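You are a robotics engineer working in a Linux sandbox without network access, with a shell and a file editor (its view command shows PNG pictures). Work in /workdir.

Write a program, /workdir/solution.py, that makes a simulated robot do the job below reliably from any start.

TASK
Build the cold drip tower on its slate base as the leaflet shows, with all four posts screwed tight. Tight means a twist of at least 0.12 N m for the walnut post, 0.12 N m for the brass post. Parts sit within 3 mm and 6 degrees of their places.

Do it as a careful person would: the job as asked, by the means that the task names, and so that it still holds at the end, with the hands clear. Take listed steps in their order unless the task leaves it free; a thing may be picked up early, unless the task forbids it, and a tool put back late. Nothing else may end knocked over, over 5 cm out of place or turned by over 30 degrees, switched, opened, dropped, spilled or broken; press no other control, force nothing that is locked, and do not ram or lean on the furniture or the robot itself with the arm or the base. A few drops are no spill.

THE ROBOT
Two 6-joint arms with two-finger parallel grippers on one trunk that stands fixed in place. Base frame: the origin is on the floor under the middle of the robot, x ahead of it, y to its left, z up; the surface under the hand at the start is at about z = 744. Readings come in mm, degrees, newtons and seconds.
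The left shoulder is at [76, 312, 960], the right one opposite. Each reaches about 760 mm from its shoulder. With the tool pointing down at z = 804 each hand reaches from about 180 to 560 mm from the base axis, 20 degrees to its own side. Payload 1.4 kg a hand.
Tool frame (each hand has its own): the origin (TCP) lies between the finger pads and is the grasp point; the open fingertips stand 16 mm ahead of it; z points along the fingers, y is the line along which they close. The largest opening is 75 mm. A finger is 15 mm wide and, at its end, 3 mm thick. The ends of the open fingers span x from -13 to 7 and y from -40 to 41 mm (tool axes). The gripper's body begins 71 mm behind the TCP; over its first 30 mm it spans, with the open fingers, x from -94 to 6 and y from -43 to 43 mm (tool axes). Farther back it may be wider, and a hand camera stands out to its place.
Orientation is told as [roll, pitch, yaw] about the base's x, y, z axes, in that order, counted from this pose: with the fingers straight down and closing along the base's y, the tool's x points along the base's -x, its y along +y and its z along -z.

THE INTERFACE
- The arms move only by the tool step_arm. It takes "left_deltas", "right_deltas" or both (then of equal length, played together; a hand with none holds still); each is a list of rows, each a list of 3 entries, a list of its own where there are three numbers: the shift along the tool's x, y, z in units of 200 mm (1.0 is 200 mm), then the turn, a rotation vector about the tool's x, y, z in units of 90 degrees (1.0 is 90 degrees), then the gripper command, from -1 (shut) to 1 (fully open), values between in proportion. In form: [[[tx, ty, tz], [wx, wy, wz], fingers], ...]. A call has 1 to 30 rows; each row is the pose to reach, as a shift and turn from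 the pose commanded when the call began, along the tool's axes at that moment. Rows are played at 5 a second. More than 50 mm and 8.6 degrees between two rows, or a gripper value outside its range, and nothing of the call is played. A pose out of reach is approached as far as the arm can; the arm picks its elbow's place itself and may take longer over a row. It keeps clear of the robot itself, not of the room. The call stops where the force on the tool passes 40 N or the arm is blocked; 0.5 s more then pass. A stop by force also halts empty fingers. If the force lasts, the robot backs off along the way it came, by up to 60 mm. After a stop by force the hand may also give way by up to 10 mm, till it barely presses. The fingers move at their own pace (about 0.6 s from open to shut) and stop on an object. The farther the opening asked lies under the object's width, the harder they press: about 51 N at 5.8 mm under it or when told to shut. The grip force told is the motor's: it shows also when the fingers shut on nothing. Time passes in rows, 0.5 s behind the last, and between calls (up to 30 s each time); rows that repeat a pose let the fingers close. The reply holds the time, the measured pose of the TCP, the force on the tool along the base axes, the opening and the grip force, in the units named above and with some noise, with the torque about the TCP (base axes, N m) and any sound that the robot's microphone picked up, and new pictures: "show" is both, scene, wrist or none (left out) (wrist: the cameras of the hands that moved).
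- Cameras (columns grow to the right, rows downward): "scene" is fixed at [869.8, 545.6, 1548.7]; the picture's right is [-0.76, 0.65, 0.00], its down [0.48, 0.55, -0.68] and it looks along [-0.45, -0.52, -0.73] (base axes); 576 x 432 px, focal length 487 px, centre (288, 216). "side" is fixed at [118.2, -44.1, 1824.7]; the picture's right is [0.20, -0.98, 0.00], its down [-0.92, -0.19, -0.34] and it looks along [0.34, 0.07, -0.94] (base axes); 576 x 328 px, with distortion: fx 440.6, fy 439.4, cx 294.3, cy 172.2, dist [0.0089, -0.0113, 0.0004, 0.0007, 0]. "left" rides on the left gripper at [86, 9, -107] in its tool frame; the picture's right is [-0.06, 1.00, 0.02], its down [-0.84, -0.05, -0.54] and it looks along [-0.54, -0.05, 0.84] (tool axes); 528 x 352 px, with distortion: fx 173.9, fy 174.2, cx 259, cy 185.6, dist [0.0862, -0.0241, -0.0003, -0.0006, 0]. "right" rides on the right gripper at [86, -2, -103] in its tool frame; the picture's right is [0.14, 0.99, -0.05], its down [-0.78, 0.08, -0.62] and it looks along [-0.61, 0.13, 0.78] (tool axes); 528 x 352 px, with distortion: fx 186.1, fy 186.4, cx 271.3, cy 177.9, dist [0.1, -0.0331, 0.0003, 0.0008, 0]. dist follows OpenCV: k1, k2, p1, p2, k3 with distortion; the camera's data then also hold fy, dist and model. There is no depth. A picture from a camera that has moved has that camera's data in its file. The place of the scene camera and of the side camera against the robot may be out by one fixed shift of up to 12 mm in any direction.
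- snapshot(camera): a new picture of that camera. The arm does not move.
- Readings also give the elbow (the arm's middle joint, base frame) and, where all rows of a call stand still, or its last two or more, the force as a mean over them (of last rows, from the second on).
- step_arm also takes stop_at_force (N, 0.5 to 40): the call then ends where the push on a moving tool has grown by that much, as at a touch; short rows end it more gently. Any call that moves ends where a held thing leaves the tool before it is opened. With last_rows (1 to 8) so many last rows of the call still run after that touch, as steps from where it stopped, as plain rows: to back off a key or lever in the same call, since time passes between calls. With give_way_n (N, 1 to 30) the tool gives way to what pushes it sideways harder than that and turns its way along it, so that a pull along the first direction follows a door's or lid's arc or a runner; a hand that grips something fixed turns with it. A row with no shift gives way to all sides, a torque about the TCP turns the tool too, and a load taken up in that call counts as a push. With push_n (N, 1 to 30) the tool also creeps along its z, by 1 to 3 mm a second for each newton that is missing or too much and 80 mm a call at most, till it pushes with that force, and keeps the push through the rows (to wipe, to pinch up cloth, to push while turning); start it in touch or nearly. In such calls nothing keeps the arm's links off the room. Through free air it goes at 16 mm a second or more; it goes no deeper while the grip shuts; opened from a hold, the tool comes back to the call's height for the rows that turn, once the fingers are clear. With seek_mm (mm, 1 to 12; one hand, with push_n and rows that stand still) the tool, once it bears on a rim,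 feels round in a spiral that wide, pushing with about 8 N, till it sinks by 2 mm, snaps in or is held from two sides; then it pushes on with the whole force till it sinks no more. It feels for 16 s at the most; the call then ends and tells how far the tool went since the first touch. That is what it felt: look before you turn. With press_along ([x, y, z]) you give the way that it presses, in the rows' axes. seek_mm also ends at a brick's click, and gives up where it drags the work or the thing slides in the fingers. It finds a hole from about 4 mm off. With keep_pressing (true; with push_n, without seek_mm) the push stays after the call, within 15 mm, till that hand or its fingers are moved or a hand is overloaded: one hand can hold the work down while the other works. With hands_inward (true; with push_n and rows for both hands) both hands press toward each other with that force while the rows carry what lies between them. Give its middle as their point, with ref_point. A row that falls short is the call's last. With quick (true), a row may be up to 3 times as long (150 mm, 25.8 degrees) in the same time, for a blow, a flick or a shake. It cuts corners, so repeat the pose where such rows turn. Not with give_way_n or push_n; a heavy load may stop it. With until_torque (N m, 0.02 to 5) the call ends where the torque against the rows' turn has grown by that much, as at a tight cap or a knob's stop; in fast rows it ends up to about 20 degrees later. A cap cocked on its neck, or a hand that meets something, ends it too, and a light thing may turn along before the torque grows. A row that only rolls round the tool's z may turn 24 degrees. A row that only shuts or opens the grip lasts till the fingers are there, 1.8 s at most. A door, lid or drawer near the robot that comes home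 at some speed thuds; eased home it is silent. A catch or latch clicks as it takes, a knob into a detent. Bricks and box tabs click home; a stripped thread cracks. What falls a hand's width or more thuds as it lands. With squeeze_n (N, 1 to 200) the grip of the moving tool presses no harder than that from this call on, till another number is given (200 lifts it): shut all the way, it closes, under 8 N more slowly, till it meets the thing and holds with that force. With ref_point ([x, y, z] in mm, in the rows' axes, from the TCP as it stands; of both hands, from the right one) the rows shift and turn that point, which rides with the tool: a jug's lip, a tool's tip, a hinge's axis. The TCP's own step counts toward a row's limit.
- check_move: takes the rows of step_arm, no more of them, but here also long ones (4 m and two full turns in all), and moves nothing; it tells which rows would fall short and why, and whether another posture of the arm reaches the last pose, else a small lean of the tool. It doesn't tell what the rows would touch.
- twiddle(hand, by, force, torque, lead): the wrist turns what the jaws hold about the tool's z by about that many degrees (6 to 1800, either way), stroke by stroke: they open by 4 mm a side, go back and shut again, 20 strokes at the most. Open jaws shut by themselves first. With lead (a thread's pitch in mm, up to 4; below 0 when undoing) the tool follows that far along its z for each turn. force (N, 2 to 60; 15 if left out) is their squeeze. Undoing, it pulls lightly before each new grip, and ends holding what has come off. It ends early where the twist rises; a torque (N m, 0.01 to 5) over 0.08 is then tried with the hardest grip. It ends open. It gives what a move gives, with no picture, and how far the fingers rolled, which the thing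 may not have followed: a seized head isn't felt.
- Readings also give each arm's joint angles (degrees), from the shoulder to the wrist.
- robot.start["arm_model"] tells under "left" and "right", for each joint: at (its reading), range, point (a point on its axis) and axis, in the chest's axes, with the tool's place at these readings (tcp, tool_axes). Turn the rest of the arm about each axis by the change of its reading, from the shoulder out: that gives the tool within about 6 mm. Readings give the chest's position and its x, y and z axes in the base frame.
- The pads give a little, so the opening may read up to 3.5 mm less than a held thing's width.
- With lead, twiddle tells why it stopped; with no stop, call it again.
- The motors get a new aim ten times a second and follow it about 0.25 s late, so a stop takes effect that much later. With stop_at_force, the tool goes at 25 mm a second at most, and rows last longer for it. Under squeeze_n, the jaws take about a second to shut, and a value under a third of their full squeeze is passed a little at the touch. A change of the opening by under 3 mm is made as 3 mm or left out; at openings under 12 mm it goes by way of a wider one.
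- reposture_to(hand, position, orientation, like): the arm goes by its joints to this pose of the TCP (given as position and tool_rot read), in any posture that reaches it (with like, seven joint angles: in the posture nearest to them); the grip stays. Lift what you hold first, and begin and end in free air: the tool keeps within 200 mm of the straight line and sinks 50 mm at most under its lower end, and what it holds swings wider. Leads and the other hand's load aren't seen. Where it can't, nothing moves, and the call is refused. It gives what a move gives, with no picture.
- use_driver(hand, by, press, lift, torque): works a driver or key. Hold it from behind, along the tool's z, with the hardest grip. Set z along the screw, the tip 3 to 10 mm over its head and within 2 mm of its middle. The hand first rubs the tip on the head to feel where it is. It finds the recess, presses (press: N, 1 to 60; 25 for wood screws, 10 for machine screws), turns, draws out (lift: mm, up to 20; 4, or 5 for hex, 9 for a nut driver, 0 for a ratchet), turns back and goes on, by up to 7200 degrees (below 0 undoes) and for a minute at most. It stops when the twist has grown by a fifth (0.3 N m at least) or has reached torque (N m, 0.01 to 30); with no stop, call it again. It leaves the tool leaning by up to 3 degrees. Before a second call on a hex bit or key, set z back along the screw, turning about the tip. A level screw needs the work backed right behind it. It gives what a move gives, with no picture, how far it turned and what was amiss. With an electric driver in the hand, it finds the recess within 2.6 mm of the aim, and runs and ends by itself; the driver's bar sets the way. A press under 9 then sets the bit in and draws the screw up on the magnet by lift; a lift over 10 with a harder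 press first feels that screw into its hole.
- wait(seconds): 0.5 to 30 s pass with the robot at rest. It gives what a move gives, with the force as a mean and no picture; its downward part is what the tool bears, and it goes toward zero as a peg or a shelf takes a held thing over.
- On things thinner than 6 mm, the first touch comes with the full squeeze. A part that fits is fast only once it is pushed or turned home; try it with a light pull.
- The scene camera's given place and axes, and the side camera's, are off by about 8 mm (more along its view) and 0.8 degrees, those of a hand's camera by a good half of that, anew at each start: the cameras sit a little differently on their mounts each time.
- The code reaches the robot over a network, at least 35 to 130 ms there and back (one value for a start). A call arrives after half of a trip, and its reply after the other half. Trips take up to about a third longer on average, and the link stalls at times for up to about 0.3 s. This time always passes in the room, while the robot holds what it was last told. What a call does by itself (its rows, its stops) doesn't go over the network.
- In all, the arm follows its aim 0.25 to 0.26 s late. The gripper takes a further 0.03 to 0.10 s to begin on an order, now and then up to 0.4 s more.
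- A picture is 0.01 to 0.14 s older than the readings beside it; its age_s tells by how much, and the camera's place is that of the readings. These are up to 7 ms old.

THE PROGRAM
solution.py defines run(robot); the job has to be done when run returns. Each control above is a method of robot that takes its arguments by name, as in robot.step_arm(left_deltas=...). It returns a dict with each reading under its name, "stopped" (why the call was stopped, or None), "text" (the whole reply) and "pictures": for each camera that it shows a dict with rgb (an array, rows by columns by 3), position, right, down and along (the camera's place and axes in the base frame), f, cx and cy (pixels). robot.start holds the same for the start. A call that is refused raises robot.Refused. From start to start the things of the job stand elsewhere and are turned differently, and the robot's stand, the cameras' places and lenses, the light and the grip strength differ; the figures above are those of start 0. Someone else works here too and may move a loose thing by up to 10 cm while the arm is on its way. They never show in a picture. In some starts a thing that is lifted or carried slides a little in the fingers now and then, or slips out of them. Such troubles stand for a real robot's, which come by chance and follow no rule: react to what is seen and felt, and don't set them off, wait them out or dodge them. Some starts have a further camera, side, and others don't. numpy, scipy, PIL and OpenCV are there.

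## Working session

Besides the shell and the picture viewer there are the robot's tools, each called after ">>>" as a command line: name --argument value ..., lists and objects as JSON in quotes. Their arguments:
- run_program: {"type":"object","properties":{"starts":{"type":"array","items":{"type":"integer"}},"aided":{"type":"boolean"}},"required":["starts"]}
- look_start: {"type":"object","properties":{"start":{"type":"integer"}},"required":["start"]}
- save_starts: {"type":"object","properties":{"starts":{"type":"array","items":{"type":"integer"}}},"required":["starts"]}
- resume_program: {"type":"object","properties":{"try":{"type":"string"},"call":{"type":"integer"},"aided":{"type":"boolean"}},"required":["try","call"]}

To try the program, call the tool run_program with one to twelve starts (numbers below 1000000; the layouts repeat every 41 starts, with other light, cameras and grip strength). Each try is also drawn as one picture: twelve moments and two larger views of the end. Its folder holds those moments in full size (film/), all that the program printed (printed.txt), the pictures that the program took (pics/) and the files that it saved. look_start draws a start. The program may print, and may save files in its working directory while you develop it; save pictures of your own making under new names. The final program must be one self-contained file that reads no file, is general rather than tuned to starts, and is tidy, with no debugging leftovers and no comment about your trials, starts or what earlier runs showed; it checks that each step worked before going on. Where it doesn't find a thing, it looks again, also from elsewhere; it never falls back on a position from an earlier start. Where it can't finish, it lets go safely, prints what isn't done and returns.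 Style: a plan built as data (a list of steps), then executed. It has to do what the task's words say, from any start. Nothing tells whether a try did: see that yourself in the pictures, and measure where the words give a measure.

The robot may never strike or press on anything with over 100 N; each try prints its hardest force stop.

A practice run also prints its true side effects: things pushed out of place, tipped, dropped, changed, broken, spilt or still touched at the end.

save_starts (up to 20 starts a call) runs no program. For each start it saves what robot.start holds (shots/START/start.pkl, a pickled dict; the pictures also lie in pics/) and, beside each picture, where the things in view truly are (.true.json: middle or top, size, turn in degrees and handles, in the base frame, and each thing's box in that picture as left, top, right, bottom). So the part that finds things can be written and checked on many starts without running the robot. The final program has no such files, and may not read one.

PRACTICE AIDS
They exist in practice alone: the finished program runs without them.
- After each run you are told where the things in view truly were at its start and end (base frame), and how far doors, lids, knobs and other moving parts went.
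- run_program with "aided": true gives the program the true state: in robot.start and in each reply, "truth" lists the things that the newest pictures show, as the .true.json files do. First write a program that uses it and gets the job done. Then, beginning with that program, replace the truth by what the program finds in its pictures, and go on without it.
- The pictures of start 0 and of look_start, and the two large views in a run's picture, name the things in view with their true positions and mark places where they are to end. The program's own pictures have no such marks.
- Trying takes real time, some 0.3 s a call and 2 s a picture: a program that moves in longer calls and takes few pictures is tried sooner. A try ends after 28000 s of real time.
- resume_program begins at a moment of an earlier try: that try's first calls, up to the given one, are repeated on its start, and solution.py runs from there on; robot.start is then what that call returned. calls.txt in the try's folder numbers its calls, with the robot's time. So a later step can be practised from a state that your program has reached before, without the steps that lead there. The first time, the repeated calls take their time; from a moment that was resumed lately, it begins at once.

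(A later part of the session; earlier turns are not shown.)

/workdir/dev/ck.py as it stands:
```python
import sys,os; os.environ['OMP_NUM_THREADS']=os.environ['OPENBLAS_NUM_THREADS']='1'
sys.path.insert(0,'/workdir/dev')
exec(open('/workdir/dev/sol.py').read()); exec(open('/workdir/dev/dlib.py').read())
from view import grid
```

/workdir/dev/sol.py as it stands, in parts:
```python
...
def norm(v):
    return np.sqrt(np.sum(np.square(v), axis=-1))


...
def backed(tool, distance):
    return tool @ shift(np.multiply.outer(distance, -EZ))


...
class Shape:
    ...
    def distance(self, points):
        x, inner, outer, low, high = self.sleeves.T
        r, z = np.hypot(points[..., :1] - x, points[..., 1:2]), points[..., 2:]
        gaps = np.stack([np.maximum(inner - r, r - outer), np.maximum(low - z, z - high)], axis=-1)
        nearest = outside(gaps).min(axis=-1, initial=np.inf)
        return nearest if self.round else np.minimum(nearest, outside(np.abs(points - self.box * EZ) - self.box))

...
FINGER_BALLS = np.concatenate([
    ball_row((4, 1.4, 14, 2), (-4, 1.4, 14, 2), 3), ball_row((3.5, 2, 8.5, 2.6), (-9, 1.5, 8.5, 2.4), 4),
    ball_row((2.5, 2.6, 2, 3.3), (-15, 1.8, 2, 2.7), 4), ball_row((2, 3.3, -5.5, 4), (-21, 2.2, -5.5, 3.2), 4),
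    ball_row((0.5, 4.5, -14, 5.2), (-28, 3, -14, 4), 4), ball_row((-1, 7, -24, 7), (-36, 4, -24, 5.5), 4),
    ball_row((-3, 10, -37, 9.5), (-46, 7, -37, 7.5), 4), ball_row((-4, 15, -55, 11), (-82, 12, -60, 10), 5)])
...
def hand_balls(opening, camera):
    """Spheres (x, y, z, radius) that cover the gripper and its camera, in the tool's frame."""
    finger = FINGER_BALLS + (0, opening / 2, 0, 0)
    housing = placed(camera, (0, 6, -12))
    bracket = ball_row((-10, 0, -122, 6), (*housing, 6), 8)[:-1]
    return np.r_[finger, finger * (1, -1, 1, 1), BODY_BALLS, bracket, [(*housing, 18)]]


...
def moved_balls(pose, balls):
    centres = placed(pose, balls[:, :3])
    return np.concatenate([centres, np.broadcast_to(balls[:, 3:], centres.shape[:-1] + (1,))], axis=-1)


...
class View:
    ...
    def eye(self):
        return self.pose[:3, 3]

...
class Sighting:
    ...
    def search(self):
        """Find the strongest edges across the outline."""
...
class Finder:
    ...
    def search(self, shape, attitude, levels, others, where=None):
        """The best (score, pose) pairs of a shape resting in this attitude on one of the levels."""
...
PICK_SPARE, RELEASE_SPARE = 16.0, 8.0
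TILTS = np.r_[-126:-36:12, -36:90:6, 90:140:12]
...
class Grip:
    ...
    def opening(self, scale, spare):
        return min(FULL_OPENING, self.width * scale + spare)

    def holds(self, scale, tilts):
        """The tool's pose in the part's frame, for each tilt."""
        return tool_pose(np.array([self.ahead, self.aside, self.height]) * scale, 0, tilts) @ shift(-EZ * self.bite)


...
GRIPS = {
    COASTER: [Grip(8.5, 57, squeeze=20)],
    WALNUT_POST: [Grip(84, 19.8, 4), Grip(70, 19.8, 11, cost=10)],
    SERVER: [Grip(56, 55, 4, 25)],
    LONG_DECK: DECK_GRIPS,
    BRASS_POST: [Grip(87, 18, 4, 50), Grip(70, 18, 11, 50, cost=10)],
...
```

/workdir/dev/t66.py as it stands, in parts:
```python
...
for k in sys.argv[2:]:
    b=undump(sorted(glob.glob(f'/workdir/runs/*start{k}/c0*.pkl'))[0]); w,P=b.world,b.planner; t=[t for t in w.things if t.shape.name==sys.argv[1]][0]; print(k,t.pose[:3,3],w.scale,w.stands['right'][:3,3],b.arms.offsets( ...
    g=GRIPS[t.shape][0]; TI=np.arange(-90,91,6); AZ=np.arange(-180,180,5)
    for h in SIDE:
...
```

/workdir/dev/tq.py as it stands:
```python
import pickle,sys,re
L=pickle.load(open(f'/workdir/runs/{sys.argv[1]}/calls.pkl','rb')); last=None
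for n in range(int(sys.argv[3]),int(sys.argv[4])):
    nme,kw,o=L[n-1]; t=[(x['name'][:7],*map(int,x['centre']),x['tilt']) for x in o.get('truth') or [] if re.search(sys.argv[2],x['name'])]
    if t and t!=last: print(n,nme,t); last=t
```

```bash
cd /workdir && sed -n '160,192p;246,256p;344,407p' src/d_finding.py; sed -n '117,198p;358,368p;453,535p' src/c_vision.py
```

```text
        return found[..., 0] * np.cos(found[..., 1] - across * RAD) ** 10

    def edge_scores(self, shape, poses, spread):
        votes, total = np.zeros((2, len(poses)))
        middles = placed(poses, EZ * shape.height / 2)
        for view in self.views:
            weights = self.nearness(view, middles)
            near = np.flatnonzero((weights > 0.12) & view.project(middles)[1])
            if len(near) == 0:
                continue
            eyes = np.einsum("nij,ni->nj", poses[near, :3, :3], view.eye - poses[near, :3, 3])
            ways = np.rint(unit(eyes) * 7).astype(int)
            _, first, index = np.unique(ways @ (400, 20, 1), return_index=True, return_inverse=True)
            outlines = np.array([self._outline(shape, tuple(way)) for way in ways[first].tolist()])
            pixels, seen = view.sees(placed(poses[near], outlines[index] * self.world.scale))
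            seen, across = seen[:, :self.SAMPLES], heading(pixels[:, self.SAMPLES:] - pixels[:, :self.SAMPLES]) + 90
            strengths = self._strengths(view, pixels[:, :self.SAMPLES] * seen[..., None], across, spread)
            votes[near] += weights[near] * np.mean(strengths * seen, axis=1)
            total[near] += weights[near] * seen.mean(axis=1)
        return votes / (total + 0.15)

    def _climb(self, shape, poses, freedom):
        """Improve each pose by ever smaller random twists about the part's middle."""
        middle = shift(EZ * shape.height * self.world.scale / 2)
        rests, count = poses[:, 2, :3], len(poses)
        for size, spread in ((1, 1), (1, 1), (0.6, 1), (0.6, 0), (0.4, 0), (0.3, 0), (0.2, 0), (0.12, 0)):
            twists = self.random.normal(size=(count, 40, 6)) * freedom * size
            twists[:, 0] = 0
            tried = twisted((poses @ middle)[:, None], twists) @ inverse(middle)
            scores = self.edge_scores(shape, tried.reshape(-1, 4, 4), spread).reshape(count, -1)
            scores -= 0.05 * norm(tried[..., 2, :3] - rests[:, None])
            poses = tried[np.arange(count), scores.argmax(axis=1)]
        return poses, scores.max(axis=1)
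        return [(scores[k], poses[k]) for k in np.argsort(-scores)]

    def grope(self, thing, spread, axes):
        """Move a thing to where its outline fits best, within a wide spread about its believed pose."""
        carrier = self.world.carrier(thing, self.views[0].postures)
        transfer = twist_transfer(axes[:3, 3], np.zeros(3))
        for size, blurred in ((1, 1), (0.5, 1), (0.25, 1), (0.12, 0), (0.06, 0)):
            twists = np.r_[np.zeros((1, 6)), self.random.normal(size=(int(200 + 1500 * size), 6))] * spread * size
            tried = twisted(thing.pose, twists @ transfer.T)
            thing.pose = tried[self.edge_scores(thing.shape, carrier @ tried, blurred).argmax()]



def shown_shares(sightings, leniency=0.15):
    """For each thing that the views should show, how much of its expected outline they do show.

    The share exceeds that in the worst view by no more than the leniency.
    """
    shares = {}
    for thing, found in sightings.items():
        weights, supports = np.array([s.trust.sum() for s in found]), np.array([s.support for s in found])
        if weights.sum() > 6:
            shares[thing] = np.min(supports[weights > 12] + leniency, initial=weights @ supports / weights.sum())
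    return shares


def tell_ends(world, views, thing):
    """Turn a lying thing end for end if the views show it better that way."""
    fits = []
    for pose in (thing.pose, thing.pose @ shift(EZ * thing.shape.height * world.scale) @ turn(EX, 180)):
        earlier = Adjustment(world, views)
        world.reset(thing, pose, FOUND_SPREAD)
        fits.append((shown_shares(Adjustment(world, views).fit_edges([thing], rounds=3), 1).get(thing, 0), thing.pose))
        earlier.undo()
    world.reset(thing, max(fits, key=lambda fit: fit[0])[1], FOUND_SPREAD)
    Adjustment(world, views).fit_edges([thing])


def unsettle(world, views, thing):
    """Allow that a thing has slid in the fingers or in its seat, or has been pushed along the table."""
    if thing.holder or thing.seat:
        axes = shift(-thing.pose[:3, 3]) if thing.holder else np.eye(4)
        spread = np.array((6, 0.5, 6, 1, 10, 1) if thing.holder else (4, 4, 6, 6, 6, 2))
        Finder(world, views).grope(thing, spread, axes)
        world.loosen(thing.slot, spread / 3, axes)
    else:
        world.loosen((world.base if thing.parent else thing).slot, 7 * LOOSE_DRIFT)


def track(world, views, things, wanted, least_share):
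    """Fit the things to the views; returns the shown shares.

    Where wanted things are missed, the fit is tried with more doubt about the arms, then about those things.
    """
    world.drift(things, views[0].postures)
    steady = [t for t in things if not t.holder and not t.seat]
    adjustment = Adjustment(world, views)
    first = shown_shares(adjustment.fit_edges(things, steady))
    missed = [t for t in wanted if first.get(t, 1) < least_share + (0.25 if t.holder else 0.1)]
    if not missed:
        return first
    for doubt, moved in ((2.5, []), (0.5, missed)):
        adjustment.undo()
        for slot in world.quirk_slots.values():
            world.loosen(slot, doubt * QUIRK_SPREAD)
        for thing in moved:
            unsettle(world, views, thing)
        shares = shown_shares(Adjustment(world, views).fit_edges(things, [t for t in steady if t not in moved], rounds=3))
        if sum(shares.get(t, 0) - max(first[t] + 0.08, least_share) for t in missed) > 0:
            return shares
    adjustment.undo()
    Adjustment(world, views).fit_edges([t for t in things if first.get(t, 1) >= least_share], steady)
    return first


def agreement(offsets, strengths, moved, width):
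    """How well each of the edges found agrees with an outline that is moved by so many pixels."""
    return strengths * np.exp(-0.5 * ((offsets - moved[..., None]) / width) ** 2)


class Sighting:
    """The edges that a view shows near the expected outline of one thing."""

    PEAKS = 4
    NOISE = 0.55

    def __init__(self, view, samples, spacing, origin, links, covariance, least_reach):
        pixels, normals, stretch, trust, border = view.trace(samples)
        keep = trust > 0.1
        self.pixels, self.normals, self.points = pixels[keep], normals[keep], samples[keep, 0]
        self.border = border[keep]
        self.trust = (trust * np.minimum(stretch * spacing / 2.5, 1))[keep]
        gradient = np.stack([np.sum((view.project(self.points + 0.1 * axis)[0] - self.pixels) * self.normals, axis=1)
                             for axis in np.eye(3)], axis=1) * 10
        arms = self.points - origin
        self.slopes = np.c_[gradient, np.cross(arms, gradient) * RAD, np.sum(arms * gradient, axis=1) / 100,
                            self.normals, self.border]
        self.view, self.links = view, links
        own = self.slopes[:, :7]
        doubt = np.sqrt(np.sum(own @ (links @ covariance @ links.T) * own, axis=1))
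        self.doubt = max(np.percentile(doubt, 80) if keep.any() else 0, least_reach)
        self.moved = np.zeros(len(own))
        self.looseness = 0.2 + 0.3 * min(self.doubt, 3)
        self.support = 0.0

    def search(self):
        """Find the strongest edges across the outline."""
        reach = min(np.ceil(2.5 * self.doubt + 2), 14)
        steps = np.arange(-reach - 1, reach + 1.1, 0.5)
        sideways = self.normals[:, ::-1] * (1, -1)
        grid = (self.pixels[:, None, None] + self.normals[:, None, None] * steps[:, None, None]
                + sideways[:, None, None] * np.array([-1.2, 0, 1.2])[:, None])
        strip = self.view.colours(grid)
        line = strip.mean(axis=2)
        rise = norm(line[:, 2:] - line[:, :-2])
        slant = norm(strip[:, 1:-1, 2] - strip[:, 1:-1, 0]) / 2.4
        before, here, after = rise[:, :-2], rise[:, 1:-1], rise[:, 2:]
        strength = here ** 2 / (here ** 2 + 16) / (1 + (2.2 * slant[:, 1:-1] / (here + 1)) ** 4)
        strength *= here / (cv2.dilate(rise, np.ones((1, 13), np.uint8))[:, 1:-1] + 1e-6)
        strength *= (here > before) & (here >= after)
        place = steps[2:-2] + 0.25 * (after - before) / np.maximum(2 * here - before - after, 1e-6)
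        best = np.argsort(-strength, axis=1)[:, :self.PEAKS]
        self.strengths = np.take_along_axis(strength, best, axis=1)
        self.offsets = np.clip(np.take_along_axis(place, best, axis=1), -20, 20)

    def _matches(self, moved, width):
        return agreement(self.offsets, self.strengths, moved, width)

    def equations(self, width):
        """Normal equations for the state, with this picture's own small shift and blur taken out."""
        matches = self._matches(self.moved, width)
        total = matches.sum(axis=1) + 1e-9
        aims = np.sum(matches * self.offsets, axis=1) / total
        weighted = self.slopes.T * (self.trust * total / (total + 0.15) / self.NOISE ** 2)
        matrix, vector = weighted @ self.slopes, weighted @ aims
        own = matrix[7:, 7:] + np.diag(np.array([self.looseness, self.looseness, 0.15]) ** -2)
        self.own = np.linalg.solve(own, np.c_[matrix[7:, :7], vector[7:]])
        reduced = np.c_[matrix[:7, :7], vector[:7]] - matrix[:7, 7:] @ self.own
        return reduced[:, :7], reduced[:, 7]

    def follow(self, step):
        """Move the outline by a step of the state; in its support, edges of a rare direction count for more."""
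        change = self.links @ step
        own = self.own[:, 7] - self.own[:, :7] @ change
        self.moved = self.slopes @ np.r_[change, own]
        self.looseness = np.sqrt(0.12 ** 2 + 0.35 * own[:2] @ own[:2])
        matches = self._matches(self.slopes[:, :7] @ change, 0.9).max(axis=1)
        weights = self.trust * np.where(self.border, 1, 0.4)
        weights /= np.sum(self.normals @ (self.normals.T * weights @ self.normals) * self.normals, axis=1) / weights.sum() + 0.2
        self.support = np.minimum(1.5 * matches, 1) @ weights / weights.sum()


# ------------------------------------------------------------- world model

HELD_DRIFT = np.array([0.4, 0.25, 0.4, 0.2, 0.4, 0.2])
LOOSE_DRIFT = np.array([0.5, 0.5, 0.02, 0.005, 0.005, 0.3])

        return samples, seen

    def behind_other_arm(self, view, points):
        hand = OTHER[view.hand]
        posture = view.postures[hand]
        balls = arm_balls(self.frames(hand, posture), hand_balls(posture.opening, self.mounts[hand]))
        centres, spots = balls[:, :3] - view.eye, points - view.eye
        along = unit(spots) @ centres.T
        crossed = norm(centres) ** 2 - along ** 2 < (balls[:, 3] + 3) ** 2
        return np.any(crossed & (along > 0) & (along < norm(spots)[..., None] + 3), axis=-1)

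            world.aim(view)

    def _sighting(self, view, samples, spacing, origin, links, scaled, least_reach):
        links = np.r_[twist_transfer(np.zeros(3), origin) @ links, np.zeros((1, len(self.gone)))]
        links[6, self.world.SCALE] = scaled
        sighting = Sighting(view, samples, spacing, origin, links, self.covariance, least_reach)
        if sighting.trust.sum() < 3:
            return None
        sighting.search()
        return sighting

    def _finger_sightings(self, view, least_reach):
        tool = self.world.tool(view.hand, view.posture)
        samples = rotated(tool, finger_edges(view.posture.opening))
        samples[:, 0] += tool[:3, 3]
        samples = samples[view.project(samples[:, 0])[1]]
        yield None, self._sighting(view, samples, EDGE_STEP, tool[:3, 3], -self.mount_links(view), 0, least_reach)

    def _thing_sightings(self, view, things, least_reach):
        world = self.world
        camera_links = self.tool_links(view.hand, view.posture) + self.mount_links(view)
        poses = {thing: world.pose_of(thing, view.postures) for thing in world.things}
        middles = {t: placed(poses[t], EZ * t.shape.height / 2) - view.eye for t in world.things}
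        sizes = {t: np.arcsin(min(1, 1.1 * np.hypot(t.shape.radius, t.shape.height / 2) / norm(middles[t])))
                 for t in world.things}
        for thing in things:
            pose, distance = poses[thing], norm(middles[thing])
            if distance > 3.4 * view.focus[0] + 100 or middles[thing] @ view.pose[:3, 2] < -thing.shape.radius / 2:
                continue
            stride = max(1, int(2.0 * distance / view.focus[0] / EDGE_STEP))
            samples, seen = world.outline(thing.shape, pose[None], view.eye, stride)
            samples = samples[seen & view.sees(samples[:, :, 0])[1]]
            if len(samples) < 4:
                continue
            blockers = [world.solids(t.shape, poses[t]) for t in world.things
                        if t is not thing and not t.shape.clear
                        and unit(middles[t]) @ unit(middles[thing]) > np.cos(sizes[t] + sizes[thing])]
            samples = samples[~hidden(np.concatenate(blockers + [ROBOT_SHADE]), samples[:, 0], view.eye, 0.8)
                              & ~world.behind_other_arm(view, samples[:, 0])]
            links = self.thing_links(thing, view.postures) - camera_links
            yield thing, self._sighting(view, samples, EDGE_STEP * stride, pose[:3, 3], links, 1, least_reach)

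    def _guess(self, sightings):
        """Move outlines together to the best of many states that are drawn from the present doubt."""
        if all(sighting.doubt < 0.7 for sighting in sightings):
            return
        slopes, trust, offsets, strengths = map(np.concatenate, zip(
            *[(s.slopes[:, :7] @ s.links, s.trust, s.offsets, s.strengths) for s in sightings]))
        used = np.flatnonzero(slopes.any(axis=0))
        motions = slopes[:, used] @ np.linalg.cholesky(self.covariance[np.ix_(used, used)] + 1e-7 * np.eye(len(used)))
        powers, modes = np.linalg.eigh(motions.T * trust @ motions / trust.sum())
        motions, sizes = motions @ modes[:, -6:], np.sqrt(np.maximum(powers[-6:], 1e-6))
        chosen = np.searchsorted(np.cumsum(trust), np.linspace(0.005, 0.995, 100) * trust.sum())
        best = np.zeros((1, 6))
        for pixels, count, width in ((6, 600, 1.2), (1.0, 40, 0.9), (0.4, 30, 0.7)):
            spread = np.minimum(1.4 * sizes ** 2 / (sizes ** 2 + 0.2), pixels / sizes)
            draws = (best[:, None] + spread * self.DRAWS[:count]).reshape(-1, 6)
            fit = agreement(offsets[chosen], strengths[chosen], draws @ motions[chosen].T, width).max(axis=-1).mean(axis=-1)
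            best = draws[np.argsort(0.006 * norm(draws) ** 2 - fit)[:8]]
        for sighting, moved in zip(sightings, np.split(motions @ best[0], np.cumsum([len(s.trust) for s in sightings]))):
            sighting.moved = moved

    def fit_edges(self, things, steady=(), fingers=False, rounds=2):
        """Fit the outlines of the things, the steady ones as one scene; returns the sightings of each."""
        found = []
        for view in self.views:
            self.world.aim(view)
        for count in range(rounds):
            least_reach = 0.3 if count else 0.6
            found = [pair for view in self.views for pair in self._thing_sightings(view, things, least_reach)]
            if fingers:
                found += [pair for view in self.views for pair in self._finger_sightings(view, least_reach)]
            found = [(thing, sighting) for thing, sighting in found if sighting]
            for group in ([[s for thing, s in found if thing in steady and s.view is view] for view in self.views]
                          + [[s] for thing, s in found if thing not in steady]):
                self._guess(group)
            for width in (1.0, 0.7, 0.6) if count else (1.4, 1.2, 1.0, 0.8, 0.7):
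                step = self.solve((s.links, *s.equations(width)) for _, s in found)
                for _, sighting in found:
                    sighting.follow(step)
            self.apply(step)
        return {thing: [s for t, s in found if t is thing] for thing in things + [None]}
```

```bash
cd /workdir && cat > dev/t76.py <<'E'
"""big updates of held things"""
import re,glob,sys,numpy as np
for d in sorted(glob.glob('/workdir/runs/'+sys.argv[1])):
    held=False; out=[]
    for l in open(d+'/say.txt'):
        if re.search(r"grip \w 0 \{",l): held=True
        if re.search(r' plan |free|STEP',l): held=False
        m=re.match(r'\[(\d+) \d+s\]  obs (\w+) (\w+)=(\S+) .*upd \[(.*?)\]',l)
        if m and held:
            u=np.array(m[5].split(),float)
            if np.abs(u[3:]).max()>7 or np.linalg.norm(u[:3])>7: out.append(f'{m[1]}{m[2]} {m[3][-6:]} {m[4]} {u[[0,2,4]].round().astype(int)}')
    if out: print(d[-3:],*out,sep='; ')
E
python3 dev/t76.py '02[46]*'
```

```text
171; 1933rl nozzle 0.74 [ 6 -4  4]
177; 1351rl reader 0.59 [-2  1 10]; 1510lr t_ring 0.82 [ 2 -2 10]
189; 2091r finial 0.90 [ -6  10 -11]; 2100rl finial 0.83 [  6 -10  12]
191; 1105l s_post 0.85 [11 13 -3]; 1112lr s_post 0.89 [ 0 -7  2]; 1824r nozzle 0.75 [-4 10  4]; 1831rl nozzle 0.70 [  4 -10  -4]
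193; 673l s_post 0.83 [ 9 13  0]
196; 113lr oaster 0.79 [  8  -5 -15]; 132lr oaster 0.66 [-7  5 -5]
200; 627rl server 0.66 [ 0 -7 -2]; 1502lr reader 0.67 [ 5 -8  5]; 1616lr t_ring 0.78 [ 2 -2 10]
204; 1901lr nozzle 0.79 [-1  6  8]; 1919lr nozzle 0.59 [-2 -4 -9]; 1925lr nozzle 0.63 [ 7 -8  4]
250; 131rl oaster 0.92 [ 5 -7  5]; 135rl oaster 0.77 [ -7   9 -10]; 139rl oaster 0.78 [ 7 -8  5]; 1975l finial 0.86 [-1  3  7]; 1982lr finial 0.78 [ 4 -6 -1]
260; 1547lr t_ring 0.61 [ 3 -6  0]
269; 1427l filter 0.81 [-6  8  2]; 1434lr filter 0.75 [ 6 -9 -2]; 2030lr finial 0.55 [ -7   8 -16]; 2064lr finial 0.70 [ 5 -5 21]
283; 220rl t_post 0.65 [  1  -1 -22]
284; 1597rl t_ring 0.80 [ 2 -2 11]
```

```bash
cd /workdir && python3 dev/tq.py 026_start283 'nozzle' 1810 1990; cd runs/026_start283; python3 -c "
import cv2,numpy as np
I=[[cv2.imread(f'o{n}r.jpg')[150:850,300:1300] for n in r] for r in ((1918,1932),(1937,1952))]
cv2.imwrite('/workdir/tmp/a.png',cv2.resize(np.vstack([np.hstack(r) for r in I]),None,fx=.8,fy=.8,interpolation=cv2.INTER_AREA))"
```

```text
1810 snapshot [('drip no', 501, -543, 784, 0)]
1822 step_arm [('drip no', 500, -542, 822, 1)]
1824 check_move [('drip no', 501, -542, 824, 1)]
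1828 step_arm [('drip no', 550, -437, 755, 95)]
1936 step_arm [('drip no', 551, -437, 755, 95)]
1949 step_arm [('drip no', 552, -438, 755, 95)]
1951 step_arm [('drip no', 551, -438, 793, 95)]
1953 check_move [('drip no', 550, -438, 793, 95)]
1954 step_arm [('drip no', 715, -475, 745, 95)]
1955 reposture_to [('drip no', 784, -428, 745, 95)]
1956 reposture_to [('drip no', 807, -386, 745, 95)]
1957 check_move [('drip no', 807, -384, 745, 95)]
1958 step_arm [('drip no', 809, -377, 745, 95)]
```

View /workdir/tmp/a.png

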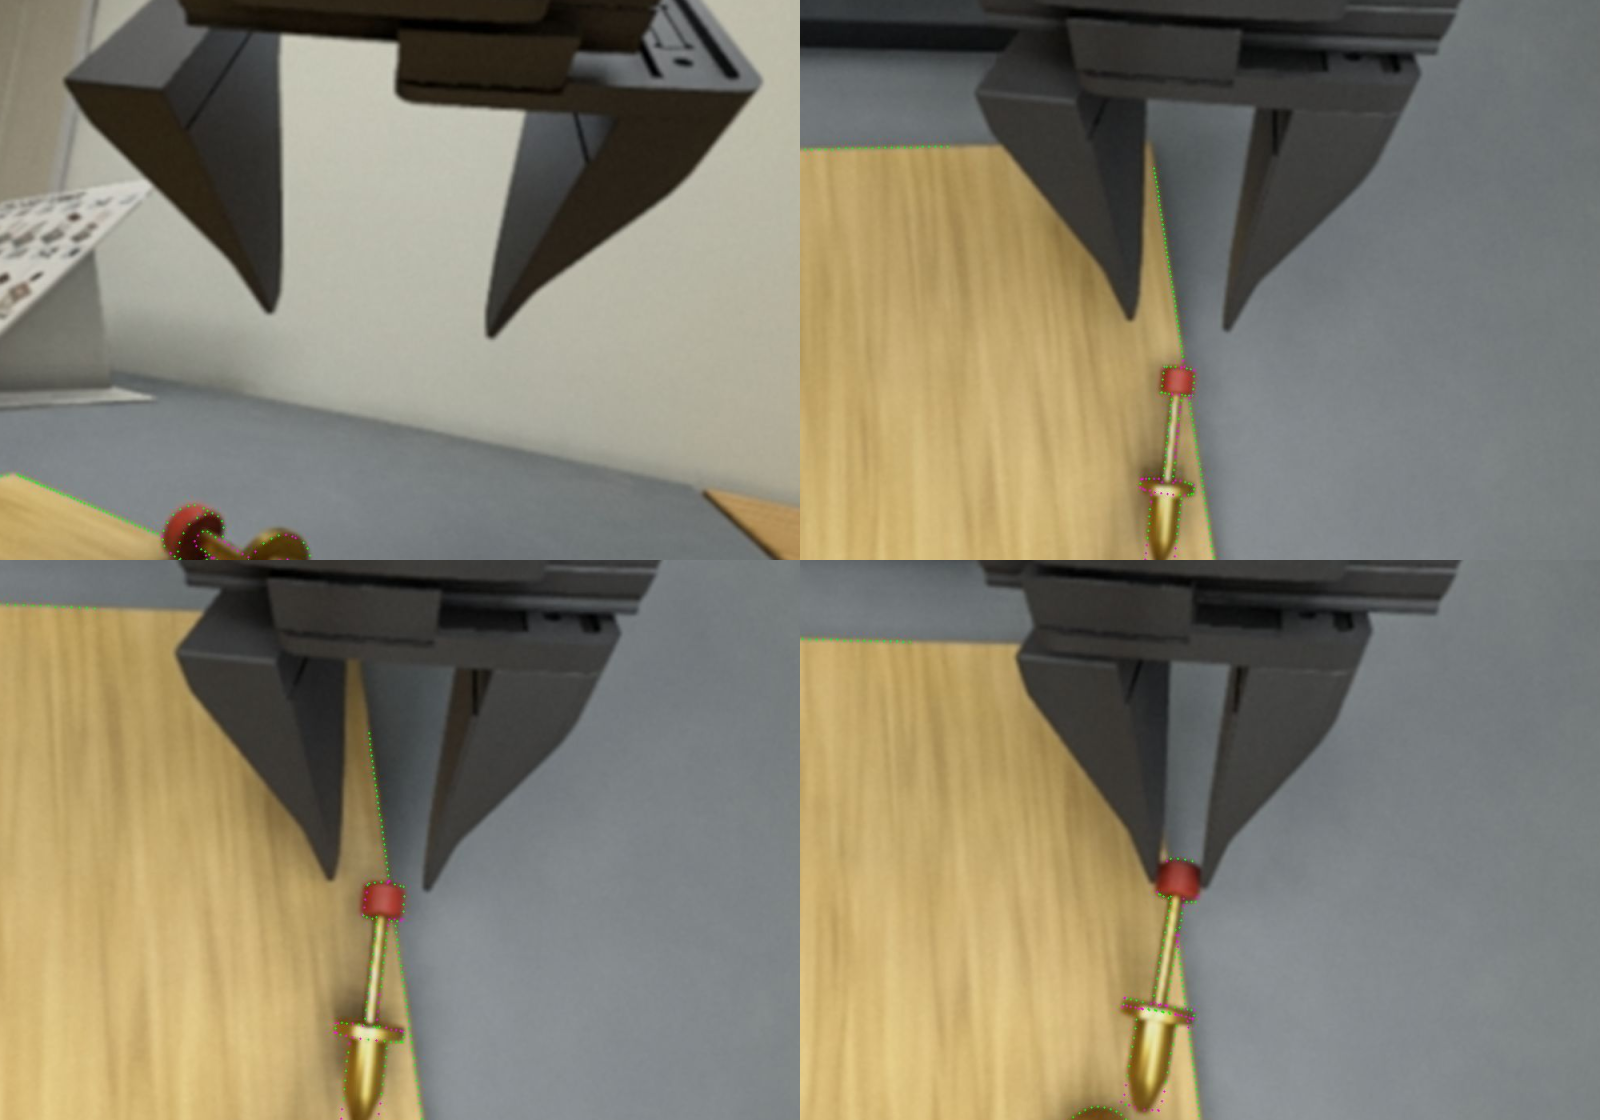

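```bash
cd /workdir && sed -n '1,10p;287,333p' src/d_finding.py; bash dev/lg.sh 026_start276 1535 1616; python3 dev/tq.py 026_start276 'ring' 1540 1600
```

```text
# ----------------------------------------------------------------- finding

CELL = 4.0
AREA_LOW, AREA_HIGH = np.array([120.0, -680.0]), np.array([760.0, 680.0])
AREA = np.stack(np.meshgrid(*map(np.arange, AREA_LOW, AREA_HIGH, (CELL, CELL)), indexing="ij"), axis=-1)
DIRECTIONS = 12
LEAST_SCORE, SURE_SCORE = 0.2, 0.38
FOUND_SPREAD = (2, 2, 2, 3, 3, 2)


def lying_attitude(shape, scale):
    return shift(EZ * 0.95 * shape.radius * scale) @ turn(EY, 90) @ shift(-EZ * shape.height * scale / 2)


def find_base(finder, rough_height):
    """Locate the base, and with it the table's height and the size of the parts."""
    world, found = finder.world, []
    for world.scale in (0.94, 1.0, 1.06):
        found += [(score, world.scale, pose)
                  for score, pose in finder.search(BASE, np.eye(4), rough_height + np.arange(-28, 5, 8), [])]
    score, world.scale, pose = max(found, key=lambda entry: entry[0], default=(0, 1.0, None))
    if score < SURE_SCORE:
        raise Failed("the slate base was not found")
    world.base = world.add(BASE, aligned(pose, EZ), (3, 3, 3, 0.05, 0.05, 2))
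    Adjustment(world, finder.views).fit_edges([world.base], rounds=3)


def seat_on_supports(world, things):
    """Tell the model that the parts which seem to stand flat on the table or a board do so."""
    adjustment, terms = Adjustment(world, []), []
    for thing in things:
        under = [t for t in world.things if t.shape is BOARD and t is not thing
                 and np.abs(placed(inverse(t.pose), thing.pose[:3, 3]))[:2].max() < BOARD.box[0] * world.scale]
        support, rise = (under[0], BOARD.height * world.scale) if under else (world.base, 0)
        miss = np.r_[support.pose[2, 3] + rise - thing.pose[2, 3], np.cross(thing.pose[:3, 2], EZ)[:2] / RAD]
        if abs(miss[0]) < 4 and lean(thing.pose) * RAD * thing.shape.radius < 2.5:
            links = np.zeros((3, len(adjustment.gone)))
            links[:, thing.slot] = np.eye(6)[2:5]
            links[0, support.slot.start + 2] = -1
            weights = np.diag(np.array([0.7, 0.1, 0.1]) ** -2)
            terms.append((links, weights, weights @ miss))
    adjustment.apply(adjustment.solve(terms))


def find_parts(finder, shapes, where=None):
    """Add those of the shapes to the world that the views show, the plainest first; near one place, only plain ones."""
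    world, things, shapes = finder.world, [], sorted(shapes, key=lambda s: (s is SERVER, -s.radius * s.height))
    for least_score in (SURE_SCORE, LEAST_SCORE) if where is None else (SURE_SCORE,):
        for shape in list(shapes):
            pose = finder.find(shape, least_score, where)
            if pose is not None:
                things.append(world.add(shape, pose, FOUND_SPREAD))
                shapes.remove(shape)
    Adjustment(world, finder.views).fit_edges(things)
    seat_on_supports(world, things)


1535 obs lr short_deck=0.90 brass_post=0.71 brass_post=0.80 upd [ 0. 0. 0. 0. 0. -0.]
1535 MISFIT short_deck held [-0.7 -0.1 15.9] askew 0.4
1537 lower l 15.9 2 [-0.3 0.2 0.7 0. -0. 0. ] 59.4
1539 obs lr short_deck=0.87 brass_post=0.75 brass_post=0.80 upd [ 0. -0. -0. -0. -0.1 0. ]
1539 MISFIT short_deck held [-0.5 0.2 1.1] askew 0.1
1543 follow l 10 [ 2.4 1.5 -0.9 -0.1 -0. 0.3] tz -0.07
1545 obs lr short_deck=0.85 upd [-0.4 0.6 0.5 0.5 0.1 0.3]
1545 MISFIT short_deck free [-0.5 0.5 0.9] askew 0.5
1545 DONE short deck 75 s
1545 STEP upper seat ring
1545 plan seat_ring [171. 401. 750.] lean 0 left tilt -36 grip 1 merit -60.9 
1547 travel r 1 [ 260. -460. 1001.] [ 0.1 0.1 1.4 -0.5 -0.2 0.5]
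1549 travel l 2 [307. 364. 843.] [ 1.8 -2. 1. 0. -0.1 -0.4]
1550 obs l seat_ring=0.96 upd [ 0.6 3.3 -0.7 0.1 0.2 0.1]
1550 plan seat_ring [172. 405. 749.] lean 0 left tilt -36 grip 1 merit -47.4 
1554 travel l 1 [210. 427. 818.] [ 2.2 0.8 -0.3 0.6 -0.3 -0.2]
1555 obs l seat_ring=0.97 upd [ 0.5 -0.3 0.3 0. -0.1 0. ]
1557 follow l 6 [0.8 1.7 0.1 0.1 0. 0.1] tz -0.15
1559 settle l [ 1.6 2. -0.6 0.5 -0.3 -0. ]
1560 obs l seat_ring=0.99 upd [ 0.7 0.1 0.1 0. -0. -0. ]
1562 follow l 5 [-1.3 -0. 6.5 -0.7 0.6 0.4] tz -0.08
1564 settle l [-2.8 -3.6 7. -1.5 1.3 0.6]
1566 settle l [-3. -3.4 7.2 -1.4 1.2 0.4]
1568 settle l [-2.5 -4.2 7.2 -1.6 1.3 0.2]
1570 settle l [-1.8 -2. 5.2 -1.1 1. 0. ]
1572 settle l [-2.3 -2.4 5.3 -1. 1. 0.1]
1572 FAILED the fingers did not get round the seat ring in carry_out>bring>take
1574 follow l 10 [ 0.9 -0.6 -1.6 0.2 0. -0.5] tz 0.12
1574 plan seat_ring [173. 404. 749.] lean 0 left tilt -42 grip 1 merit -38.1 
1576 travel l 1 [272. 366. 842.] [ 0.1 0.2 -0.8 -0.1 -0. 0.1]
1577 obs l seat_ring=0.24 upd [-0.1 -0.1 -0. -0. -0. 0. ]
1579 travel l 2 [219. 426. 867.] [ 0.8 -0.4 0.4 0. 0.1 -0. ]
1580 obs l seat_ring=0.45 upd [ 0. -0.3 -0.1 -0. -0. 0. ]
1582 travel l 1 [ 260. 459. 1000.] [ 0.5 -1.1 0.4 0.2 -0.1 -0.3]
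1588 travel r 3 [244. 319. 869.] [ 0.2 -3.1 -20.1 -1.9 0.6 -0.2]
1589 obs r seat_ring=0.25 upd [ 0. 0.1 -0. 0. 0. -0. ]
1593 travel r 2 [ 261. -460. 1001.] [ 1. -0.2 0.8 -0.1 0. 0.4]
1595 travel l 1 [214. 431. 925.] [ 0.2 -0.4 -0.7 -0. 0.1 -0.4]
1598 travel l 1 [236. 283. 914.] [ 0.9 0.1 -0.1 -0.4 -0.4 0.2]
1601 travel l 1 [257. 423. 918.] [ 0.3 -1.2 -0.3 -0.1 -0.1 -0.1]
1606 travel l 1 [243. 441. 913.] [ 1.1 0.2 0.4 0.1 -0.1 -0.1]
1609 travel l 1 [ 259. 460. 1000.] [-0.6 0.3 0.3 -0. 0. -0.1]
1609 SEEK ['seat ring'] [172.85 404.24 757.75] -> [('seat_ring', array([166., 395., 749.]), 0)]
1609 plan seat_ring [166. 395. 749.] lean 0 left tilt -126 grip 0 merit -inf 
1611 travel l 1 [253. 358. 849.] [-0.3 0.8 0. -0.2 0.1 0.2]
1612 obs l seat_ring=0.94 upd [ 0. 0.8 -0.2 0. 0. -0. ]
1612 plan seat_ring [166. 396. 749.] lean 0 left tilt -126 grip 0 merit -inf 
1612 FAILED no hand can take the seat ring to its place in carry_out>bring>take
1612 plan seat_ring [166. 396. 749.] lean 0 left tilt -126 grip 0 merit -inf 
1614 travel l 1 [240. 358. 879.] [-0.1 0.5 -0.6 -0.3 -0.1 0.2]
1615 obs l seat_ring=0.91 upd [-0.1 0. -0.2 0. 0. 0. ]
1615 plan seat_ring [166. 396. 749.] lean 0 left tilt -126 grip 0 merit -inf 
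1615 FAILED no hand can take the seat ring to its place in carry_out>bring>take
1615 plan seat_ring [166. 396. 749.] lean 0 left tilt -126 grip 0 merit -inf 
1540 check_move [('black s', 183, 403, 759, 0), ('black s', 348, 54, 874, 0)]
1562 step_arm [('black s', 180, 399, 759, 0), ('black s', 348, 54, 874, 0)]
1564 step_arm [('black s', 177, 395, 759, 0), ('black s', 348, 54, 874, 0)]
1568 step_arm [('black s', 177, 394, 759, 0), ('black s', 348, 54, 874, 0)]
1570 step_arm [('black s', 177, 396, 759, 0), ('black s', 348, 54, 874, 0)]
1572 step_arm [('black s', 177, 395, 759, 0), ('black s', 348, 54, 874, 0)]
```

```bash
cd /workdir && grep -n "def distance" -B1 -A22 src/b_shapes.py; grep -n "ROBOT_SOLIDS" -B12 -A6 src/a_geometry.py src/b_shapes.py | cut -d- -f3- | head -50; grep -n "JOINT_" src/a_geometry.py; ls runs/026_start276/c1*; sed -i "s#c0\*.pkl'))\[0\]#c[0-9]*.pkl'))[int(os.environ.get('CK',0))]#; s#if t.shape.name==sys.argv\[1\]\]#if t.shape.name==sys.argv[1] and not t.parent]#; s#GRIPS\[t.shape\]\[0\]#GRIPS[t.shape][int(os.environ.get('G',0))]#" dev/t66.py; python3 dev/build.py; cd dev; CK=-1 python3 t66.py "seat ring" 276;  CK=-1 G=1 python3 t66.py "seat ring" 276
```

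```text
158-
159:    def distance(self, points):
160-        x, inner, outer, low, high = self.sleeves.T
161-        r, z = np.hypot(points[..., :1] - x, points[..., 1:2]), points[..., 2:]
162-        gaps = np.stack([np.maximum(inner - r, r - outer), np.maximum(low - z, z - high)], axis=-1)
163-        nearest = outside(gaps).min(axis=-1, initial=np.inf)
164-        return nearest if self.round else np.minimum(nearest, outside(np.abs(points - self.box * EZ) - self.box))
165-
166-    def balls(self):
167-        """Small spheres (x, y, z, radius) spread over the part's surface."""
168-        x, r, z = self.flanks[:, :3].T
169-        rays = turn(EZ, np.arange(0, 360, 30))[:, None, :3, 0]
170-        points = np.r_[self.edges[:, 0], np.concatenate(rays * r[:, None] + np.c_[x, 0 * x, z])]
171-        chosen = np.unique(np.floor(points / (18, 18, 10)), axis=0, return_index=True)[1]
172-        return np.c_[points[chosen], np.ones(len(chosen))]
173-
174-    def outline(self, eyes, stride=1):
175-        """Edge samples as seen from each eye, and which of them the part does not hide."""
176-        eyes = eyes[:, None]
177-        edges = np.tile(self.edges[::stride], (len(eyes), 1, 1, 1))
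178-        if self.tubes.any():
179-            bulge = unit(np.cross(edges[:, :, 1], eyes - edges[:, :, 0])) * self.tubes[::stride, None]
180-            edges += bulge[:, :, None] * np.array([1, 0, -2, -2])[:, None]
181-        x, r, z, out, up = self.flanks[::stride].T
127:JOINT_AXES = np.array([EZ, EY, EY, EY, EZ, EX])
130:JOINT_LOW = np.array([-140, -88, -74, -88, -88, -118])
131:JOINT_HIGH = np.array([140, 118, 85, 88, 88, 118])
141:        frames.append(frames[-1] @ shift(LINKS[k]) @ turn(JOINT_AXES[k], joints[..., k]))
168:    return np.minimum(joints - JOINT_LOW, JOINT_HIGH - joints).min(axis=-1)
173:    axes = np.einsum("kij,kj->ki", frames[:6, :3, :3], JOINT_AXES)
179:    levers = np.cross(np.einsum("kij,kj->ki", frames[:6, :3, :3], JOINT_AXES), EZ)
runs/026_start276/c1256.pkl
runs/026_start276/c1305.pkl
runs/026_start276/c1360.pkl
runs/026_start276/c1439.pkl
runs/026_start276/c1490.pkl
runs/026_start276/c1545.pkl
276 [171.03 401.18 749.68] 1.0388538479836111 [  58.83 -300.28  956.95] [-0.24  0.87 -0.3   4.08 -1.    0.91] 739.7310523671093
  left tilt -24 az 0 J [24. 28. 45. 39. 10. 22.] room [40. 40. 38. 41. 34.] c [ 3. -5. -5.  6. 18.] th 9.0 9@ball11/95s0 18@ball39/95s0
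  left tilt -18 az 0 J [25. 22. 50. 35.  8. 24.] room [35. 36. 37. 38. 38.] c [ 1. -4. -4.  4. 13.] th 20.0 7@ball11/95s0 17@ball39/95s0
  left tilt -30 az -5 J [20. 33. 42. 43. 13. 22.] room [43. 40. 34. 37. 31.] c [ 1. -6. -8.  6. 20.] th 1.0 7@ball43/95s0 18@ball43/95s0
  left tilt -30 az -10 J [18. 32. 43. 42. 14. 24.] room [42. 41. 35. 39. 32.] c [ -0.  -9. -11.   3.  17.] th -0.0 6@ball43/95s0 15@ball43/95s0
  left tilt -24 az -5 J [22. 27. 47. 38. 11. 24.] room [38. 39. 38. 42. 35.] c [-0. -6. -8.  3. 15.] th 11.0 6@ball43/95s0 17@ball43/95s0
  right tilt 66 az 115 J [ 73.  90. -67.   6.  38. -19.] room [ 7. 11. 11. 31. 43.] c [-31. -32. -33. -21. -11.] th -21.0 -23@ball29/95s0 -25@ball14/95s0
  right tilt 72 az 120 J [ 72.  94. -69.   0.  46. -18.] room [ 5. 11. 13. 29. 38.] c [-31. -31. -32. -22. -23.] th -31.0 -17@ball22/95s0 -22@ball14/95s0
  right tilt 72 az 115 J [ 73.  86. -52. -11.  40. -15.] room [22. 24. 26. 38. 43.] c [-31. -32. -33. -22. -23.] th -31.0 -21@ball30/95s0 -24@ball14/95s0
  right tilt 72 az 110 J [ 74.  82. -44. -17.  35. -12.] room [30. 32. 33. 43. 49.] c [-34. -34. -34. -24. -23.] th -31.0 -26@ball29/95s0 -28@ball28/95s0
  right tilt 66 az 110 J [ 74.  84. -53.  -3.  33. -15.] room [21. 23. 23. 38. 50.] c [-35. -34. -33. -26. -17.] th -21.0 -28@ball29/95s0 -29@ball28/95s0
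276 [171.03 401.18 749.68] 1.0388538479836111 [  58.83 -300.28  956.95] [-0.24  0.87 -0.3   4.08 -1.    0.91] 739.7310523671093
  left tilt -42 az 25 J [30. 47. 26. 59.  3.  3.] room [29. 25. 21. 23. 16.] c [ 6. -4. -4. 13. 30.] th 8.0 12@ball11/95s0 20@ball94/95s0
  left tilt -42 az 30 J [32. 48. 26. 59.  2.  1.] room [29. 25. 21. 22. 16.] c [ 6. -3. -3. 13. 29.] th 17.0 12@ball11/95s0 19@ball94/95s0
  left tilt -42 az 35 J [35. 48. 25. 60.  0. -1.] room [28. 25. 21. 22. 16.] c [ 6. -3. -2. 13. 28.] th 24.0 12@ball11/95s0 18@ball94/95s0
  left tilt -42 az 40 J [37. 48. 25. 60. -1. -3.] room [28. 25. 21. 22. 15.] c [ 6. -2. -2. 12. 27.] th 31.0 12@ball11/95s0 18@ball94/95s0
  left tilt -48 az 55 J [45. 54. 19. 65. -7. -7.] room [23. 20. 16. 17. 10.] c [ 6.  0.  1. 12. 24.] th 49.0 12@ball11/95s0 17@ball11/95s0
  right tilt 60 az 100 J [ 75.  86. -62.   8.  22. -12.] room [12. 13. 12. 34. 48.] c [-13. -10.  -8.  -6.  -2.] th -10.0 -6@ball77/95s0 -7@ball76/95s0
  right tilt 60 az 95 J [ 76.  82. -53.   2.  17.  -9.] room [21. 22. 21. 39. 52.] c [-17. -16. -14. -14. -11.] th -10.0 -9@ball77/95s0 -11@ball75/95s0
  right tilt 66 az 95 J [ 76.  79. -41. -13.  18.  -7.] room [33. 34. 35. 48. 55.] c [-21. -16. -14. -14. -11.] th -21.0 -9@ball79/95s0 -11@ball76/95s0
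  right tilt 66 az 100 J [ 75.  81. -46.  -9.  24. -10.] room [28. 29. 29. 44. 53.] c [-21. -10.  -9. -14.  -2.] th -21.0 -4@ball77/95s0 -6@ball76/95s0
  right tilt 66 az 105 J [ 74.  85. -54.  -3.  29. -13.] room [20. 21. 22. 38. 50.] c [-21.  -4.  -2. -14.  -2.] th -21.0 1@ball77/95s0 -0@ball76/95s0
```

```bash
cd /workdir/dev && cat > t77.py <<'E'
from ck import *
for sh,gs in GRIPS.items():
    for g in gs:
        if g.aside<0 or g.ahead<-2 or g.ahead>0: continue
        B=hand_balls(g.opening(1,PICK_SPARE),np.eye(4))[:2*len(FINGER_BALLS)]
        b=moved_balls(backed(g.holds(1,TILTS)[:,None],np.arange(0,24,3.)),B); d=sh.distance(b[...,:3])
        if not sh.round: d=np.maximum(d,19.2-norm(b[...,:2]))
        d=(d-b[...,3]).min(axis=(1,2))
        if d.min()<3: print(sh.name,g.aside,dict(zip(TILTS.tolist(),d.round().astype(int).tolist())))
E
python3 t77.py; cd ..; grep -hE "plan (seat_ring.*grip [12]|.*deck.*grip [34])" runs/02[0-6]*/say.txt | sed 's/.*plan //; s/\[.*\]//' | awk '{print $1,$6}' | sort | uniq -c | tr '\n' ';'; grep -n "slender" src/*.py | cut -c1-160
```

```text
long deck 24 {-126: -3, -114: -6, -102: -9, -90: -16, -78: -15, -66: -14, -54: -13, -42: -9, -36: -7, -30: -4, -24: -3, -18: -2, -12: -1, -6: 0, 0: 2, 6: 3, 12: 4, 18: 5, 24: 5, 30: 4, 36: 3, 42: 2, 48: 1, 54: 0, 60: -1, 66: -2, 72: -5, 78: -10, 84: -12, 90: -11, 102: -11, 114: -14, 126: -14, 138: -12}
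seat ring 19 {-126: -6, -114: -6, -102: -7, -90: -7, -78: -6, -66: -6, -54: -6, -42: -5, -36: -4, -30: -4, -24: -2, -18: 0, -12: 2, -6: 3, 0: 4, 6: 4, 12: 5, 18: 5, 24: 5, 30: 4, 36: 4, 42: 3, 48: 2, 54: 1, 60: 0, 66: -1, 72: -2, 78: -4, 84: -5, 90: -7, 102: -6, 114: -7, 126: -7, 138: -6}
white filter 0.0 {-126: -5, -114: -6, -102: -2, -90: 4, -78: 7, -66: 7, -54: 7, -42: 7, -36: 7, -30: 7, -24: 7, -18: 7, -12: 7, -6: 7, 0: 7, 6: 7, 12: 7, 18: 7, 24: 7, 30: 7, 36: 7, 42: 7, 48: 7, 54: 7, 60: 7, 66: 7, 72: 7, 78: 7, 84: 7, 90: 7, 102: 7, 114: 7, 126: 7, 138: 4}
white filter 0.0 {-126: -6, -114: -3, -102: 1, -90: 6, -78: 7, -66: 7, -54: 7, -42: 7, -36: 7, -30: 7, -24: 7, -18: 7, -12: 7, -6: 7, 0: 7, 6: 7, 12: 7, 18: 7, 24: 7, 30: 7, 36: 7, 42: 7, 48: 7, 54: 7, 60: 7, 66: 7, 72: 7, 78: 7, 84: 7, 90: 7, 102: 7, 114: 7, 126: 7, 138: 2}
short deck 24 {-126: -3, -114: -6, -102: -9, -90: -15, -78: -12, -66: -12, -54: -11, -42: -9, -36: -7, -30: -4, -24: -3, -18: -2, -12: -1, -6: 0, 0: 2, 6: 3, 12: 4, 18: 5, 24: 5, 30: 4, 36: 3, 42: 2, 48: 1, 54: 0, 60: -1, 66: -2, 72: -4, 78: -5, 84: -7, 90: -10, 102: -11, 114: -14, 126: -14, 138: -11}
walnut cover 0.0 {-126: -7, -114: -7, -102: -6, -90: -6, -78: -6, -66: -4, -54: -1, -42: 1, -36: 2, -30: 2, -24: 2, -18: 2, -12: 2, -6: 3, 0: 3, 6: 3, 12: 2, 18: 2, 24: 2, 30: 2, 36: 2, 42: 1, 48: 1, 54: 2, 60: 2, 66: 2, 72: 2, 78: 2, 84: 3, 90: 3, 102: -2, 114: -5, 126: -7, 138: -7}
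      3 long_deck 0;      2 long_deck 12;      9 long_deck 18;      2 long_deck 24;      2 long_deck 30;      4 long_deck 36;      7 long_deck 6;      1 seat_ring -12;      1 seat_ring -18;      3 seat_ring -24;      2 seat_ring -36;      4 seat_ring -42;      8 seat_ring -6;     13 seat_ring 0;      2 seat_ring 18;      2 seat_ring 24;      8 seat_ring 30;      9 seat_ring 36;     68 seat_ring 42;     29 seat_ring 48;      7 seat_ring 6;      2 short_deck 18;      2 short_deck 30;      2 short_deck 36;      2 short_deck 42;      4 short_deck 48;src/b_shapes.py:156:    def slender(self):
src/d_finding.py:267:        if shape.slender and not (found and found[0][0] > SURE_SCORE):
src/i_building.py:385:        for drop, lying in product((0, 6), (False, True) if thing.shape.slender else (False,)):
```

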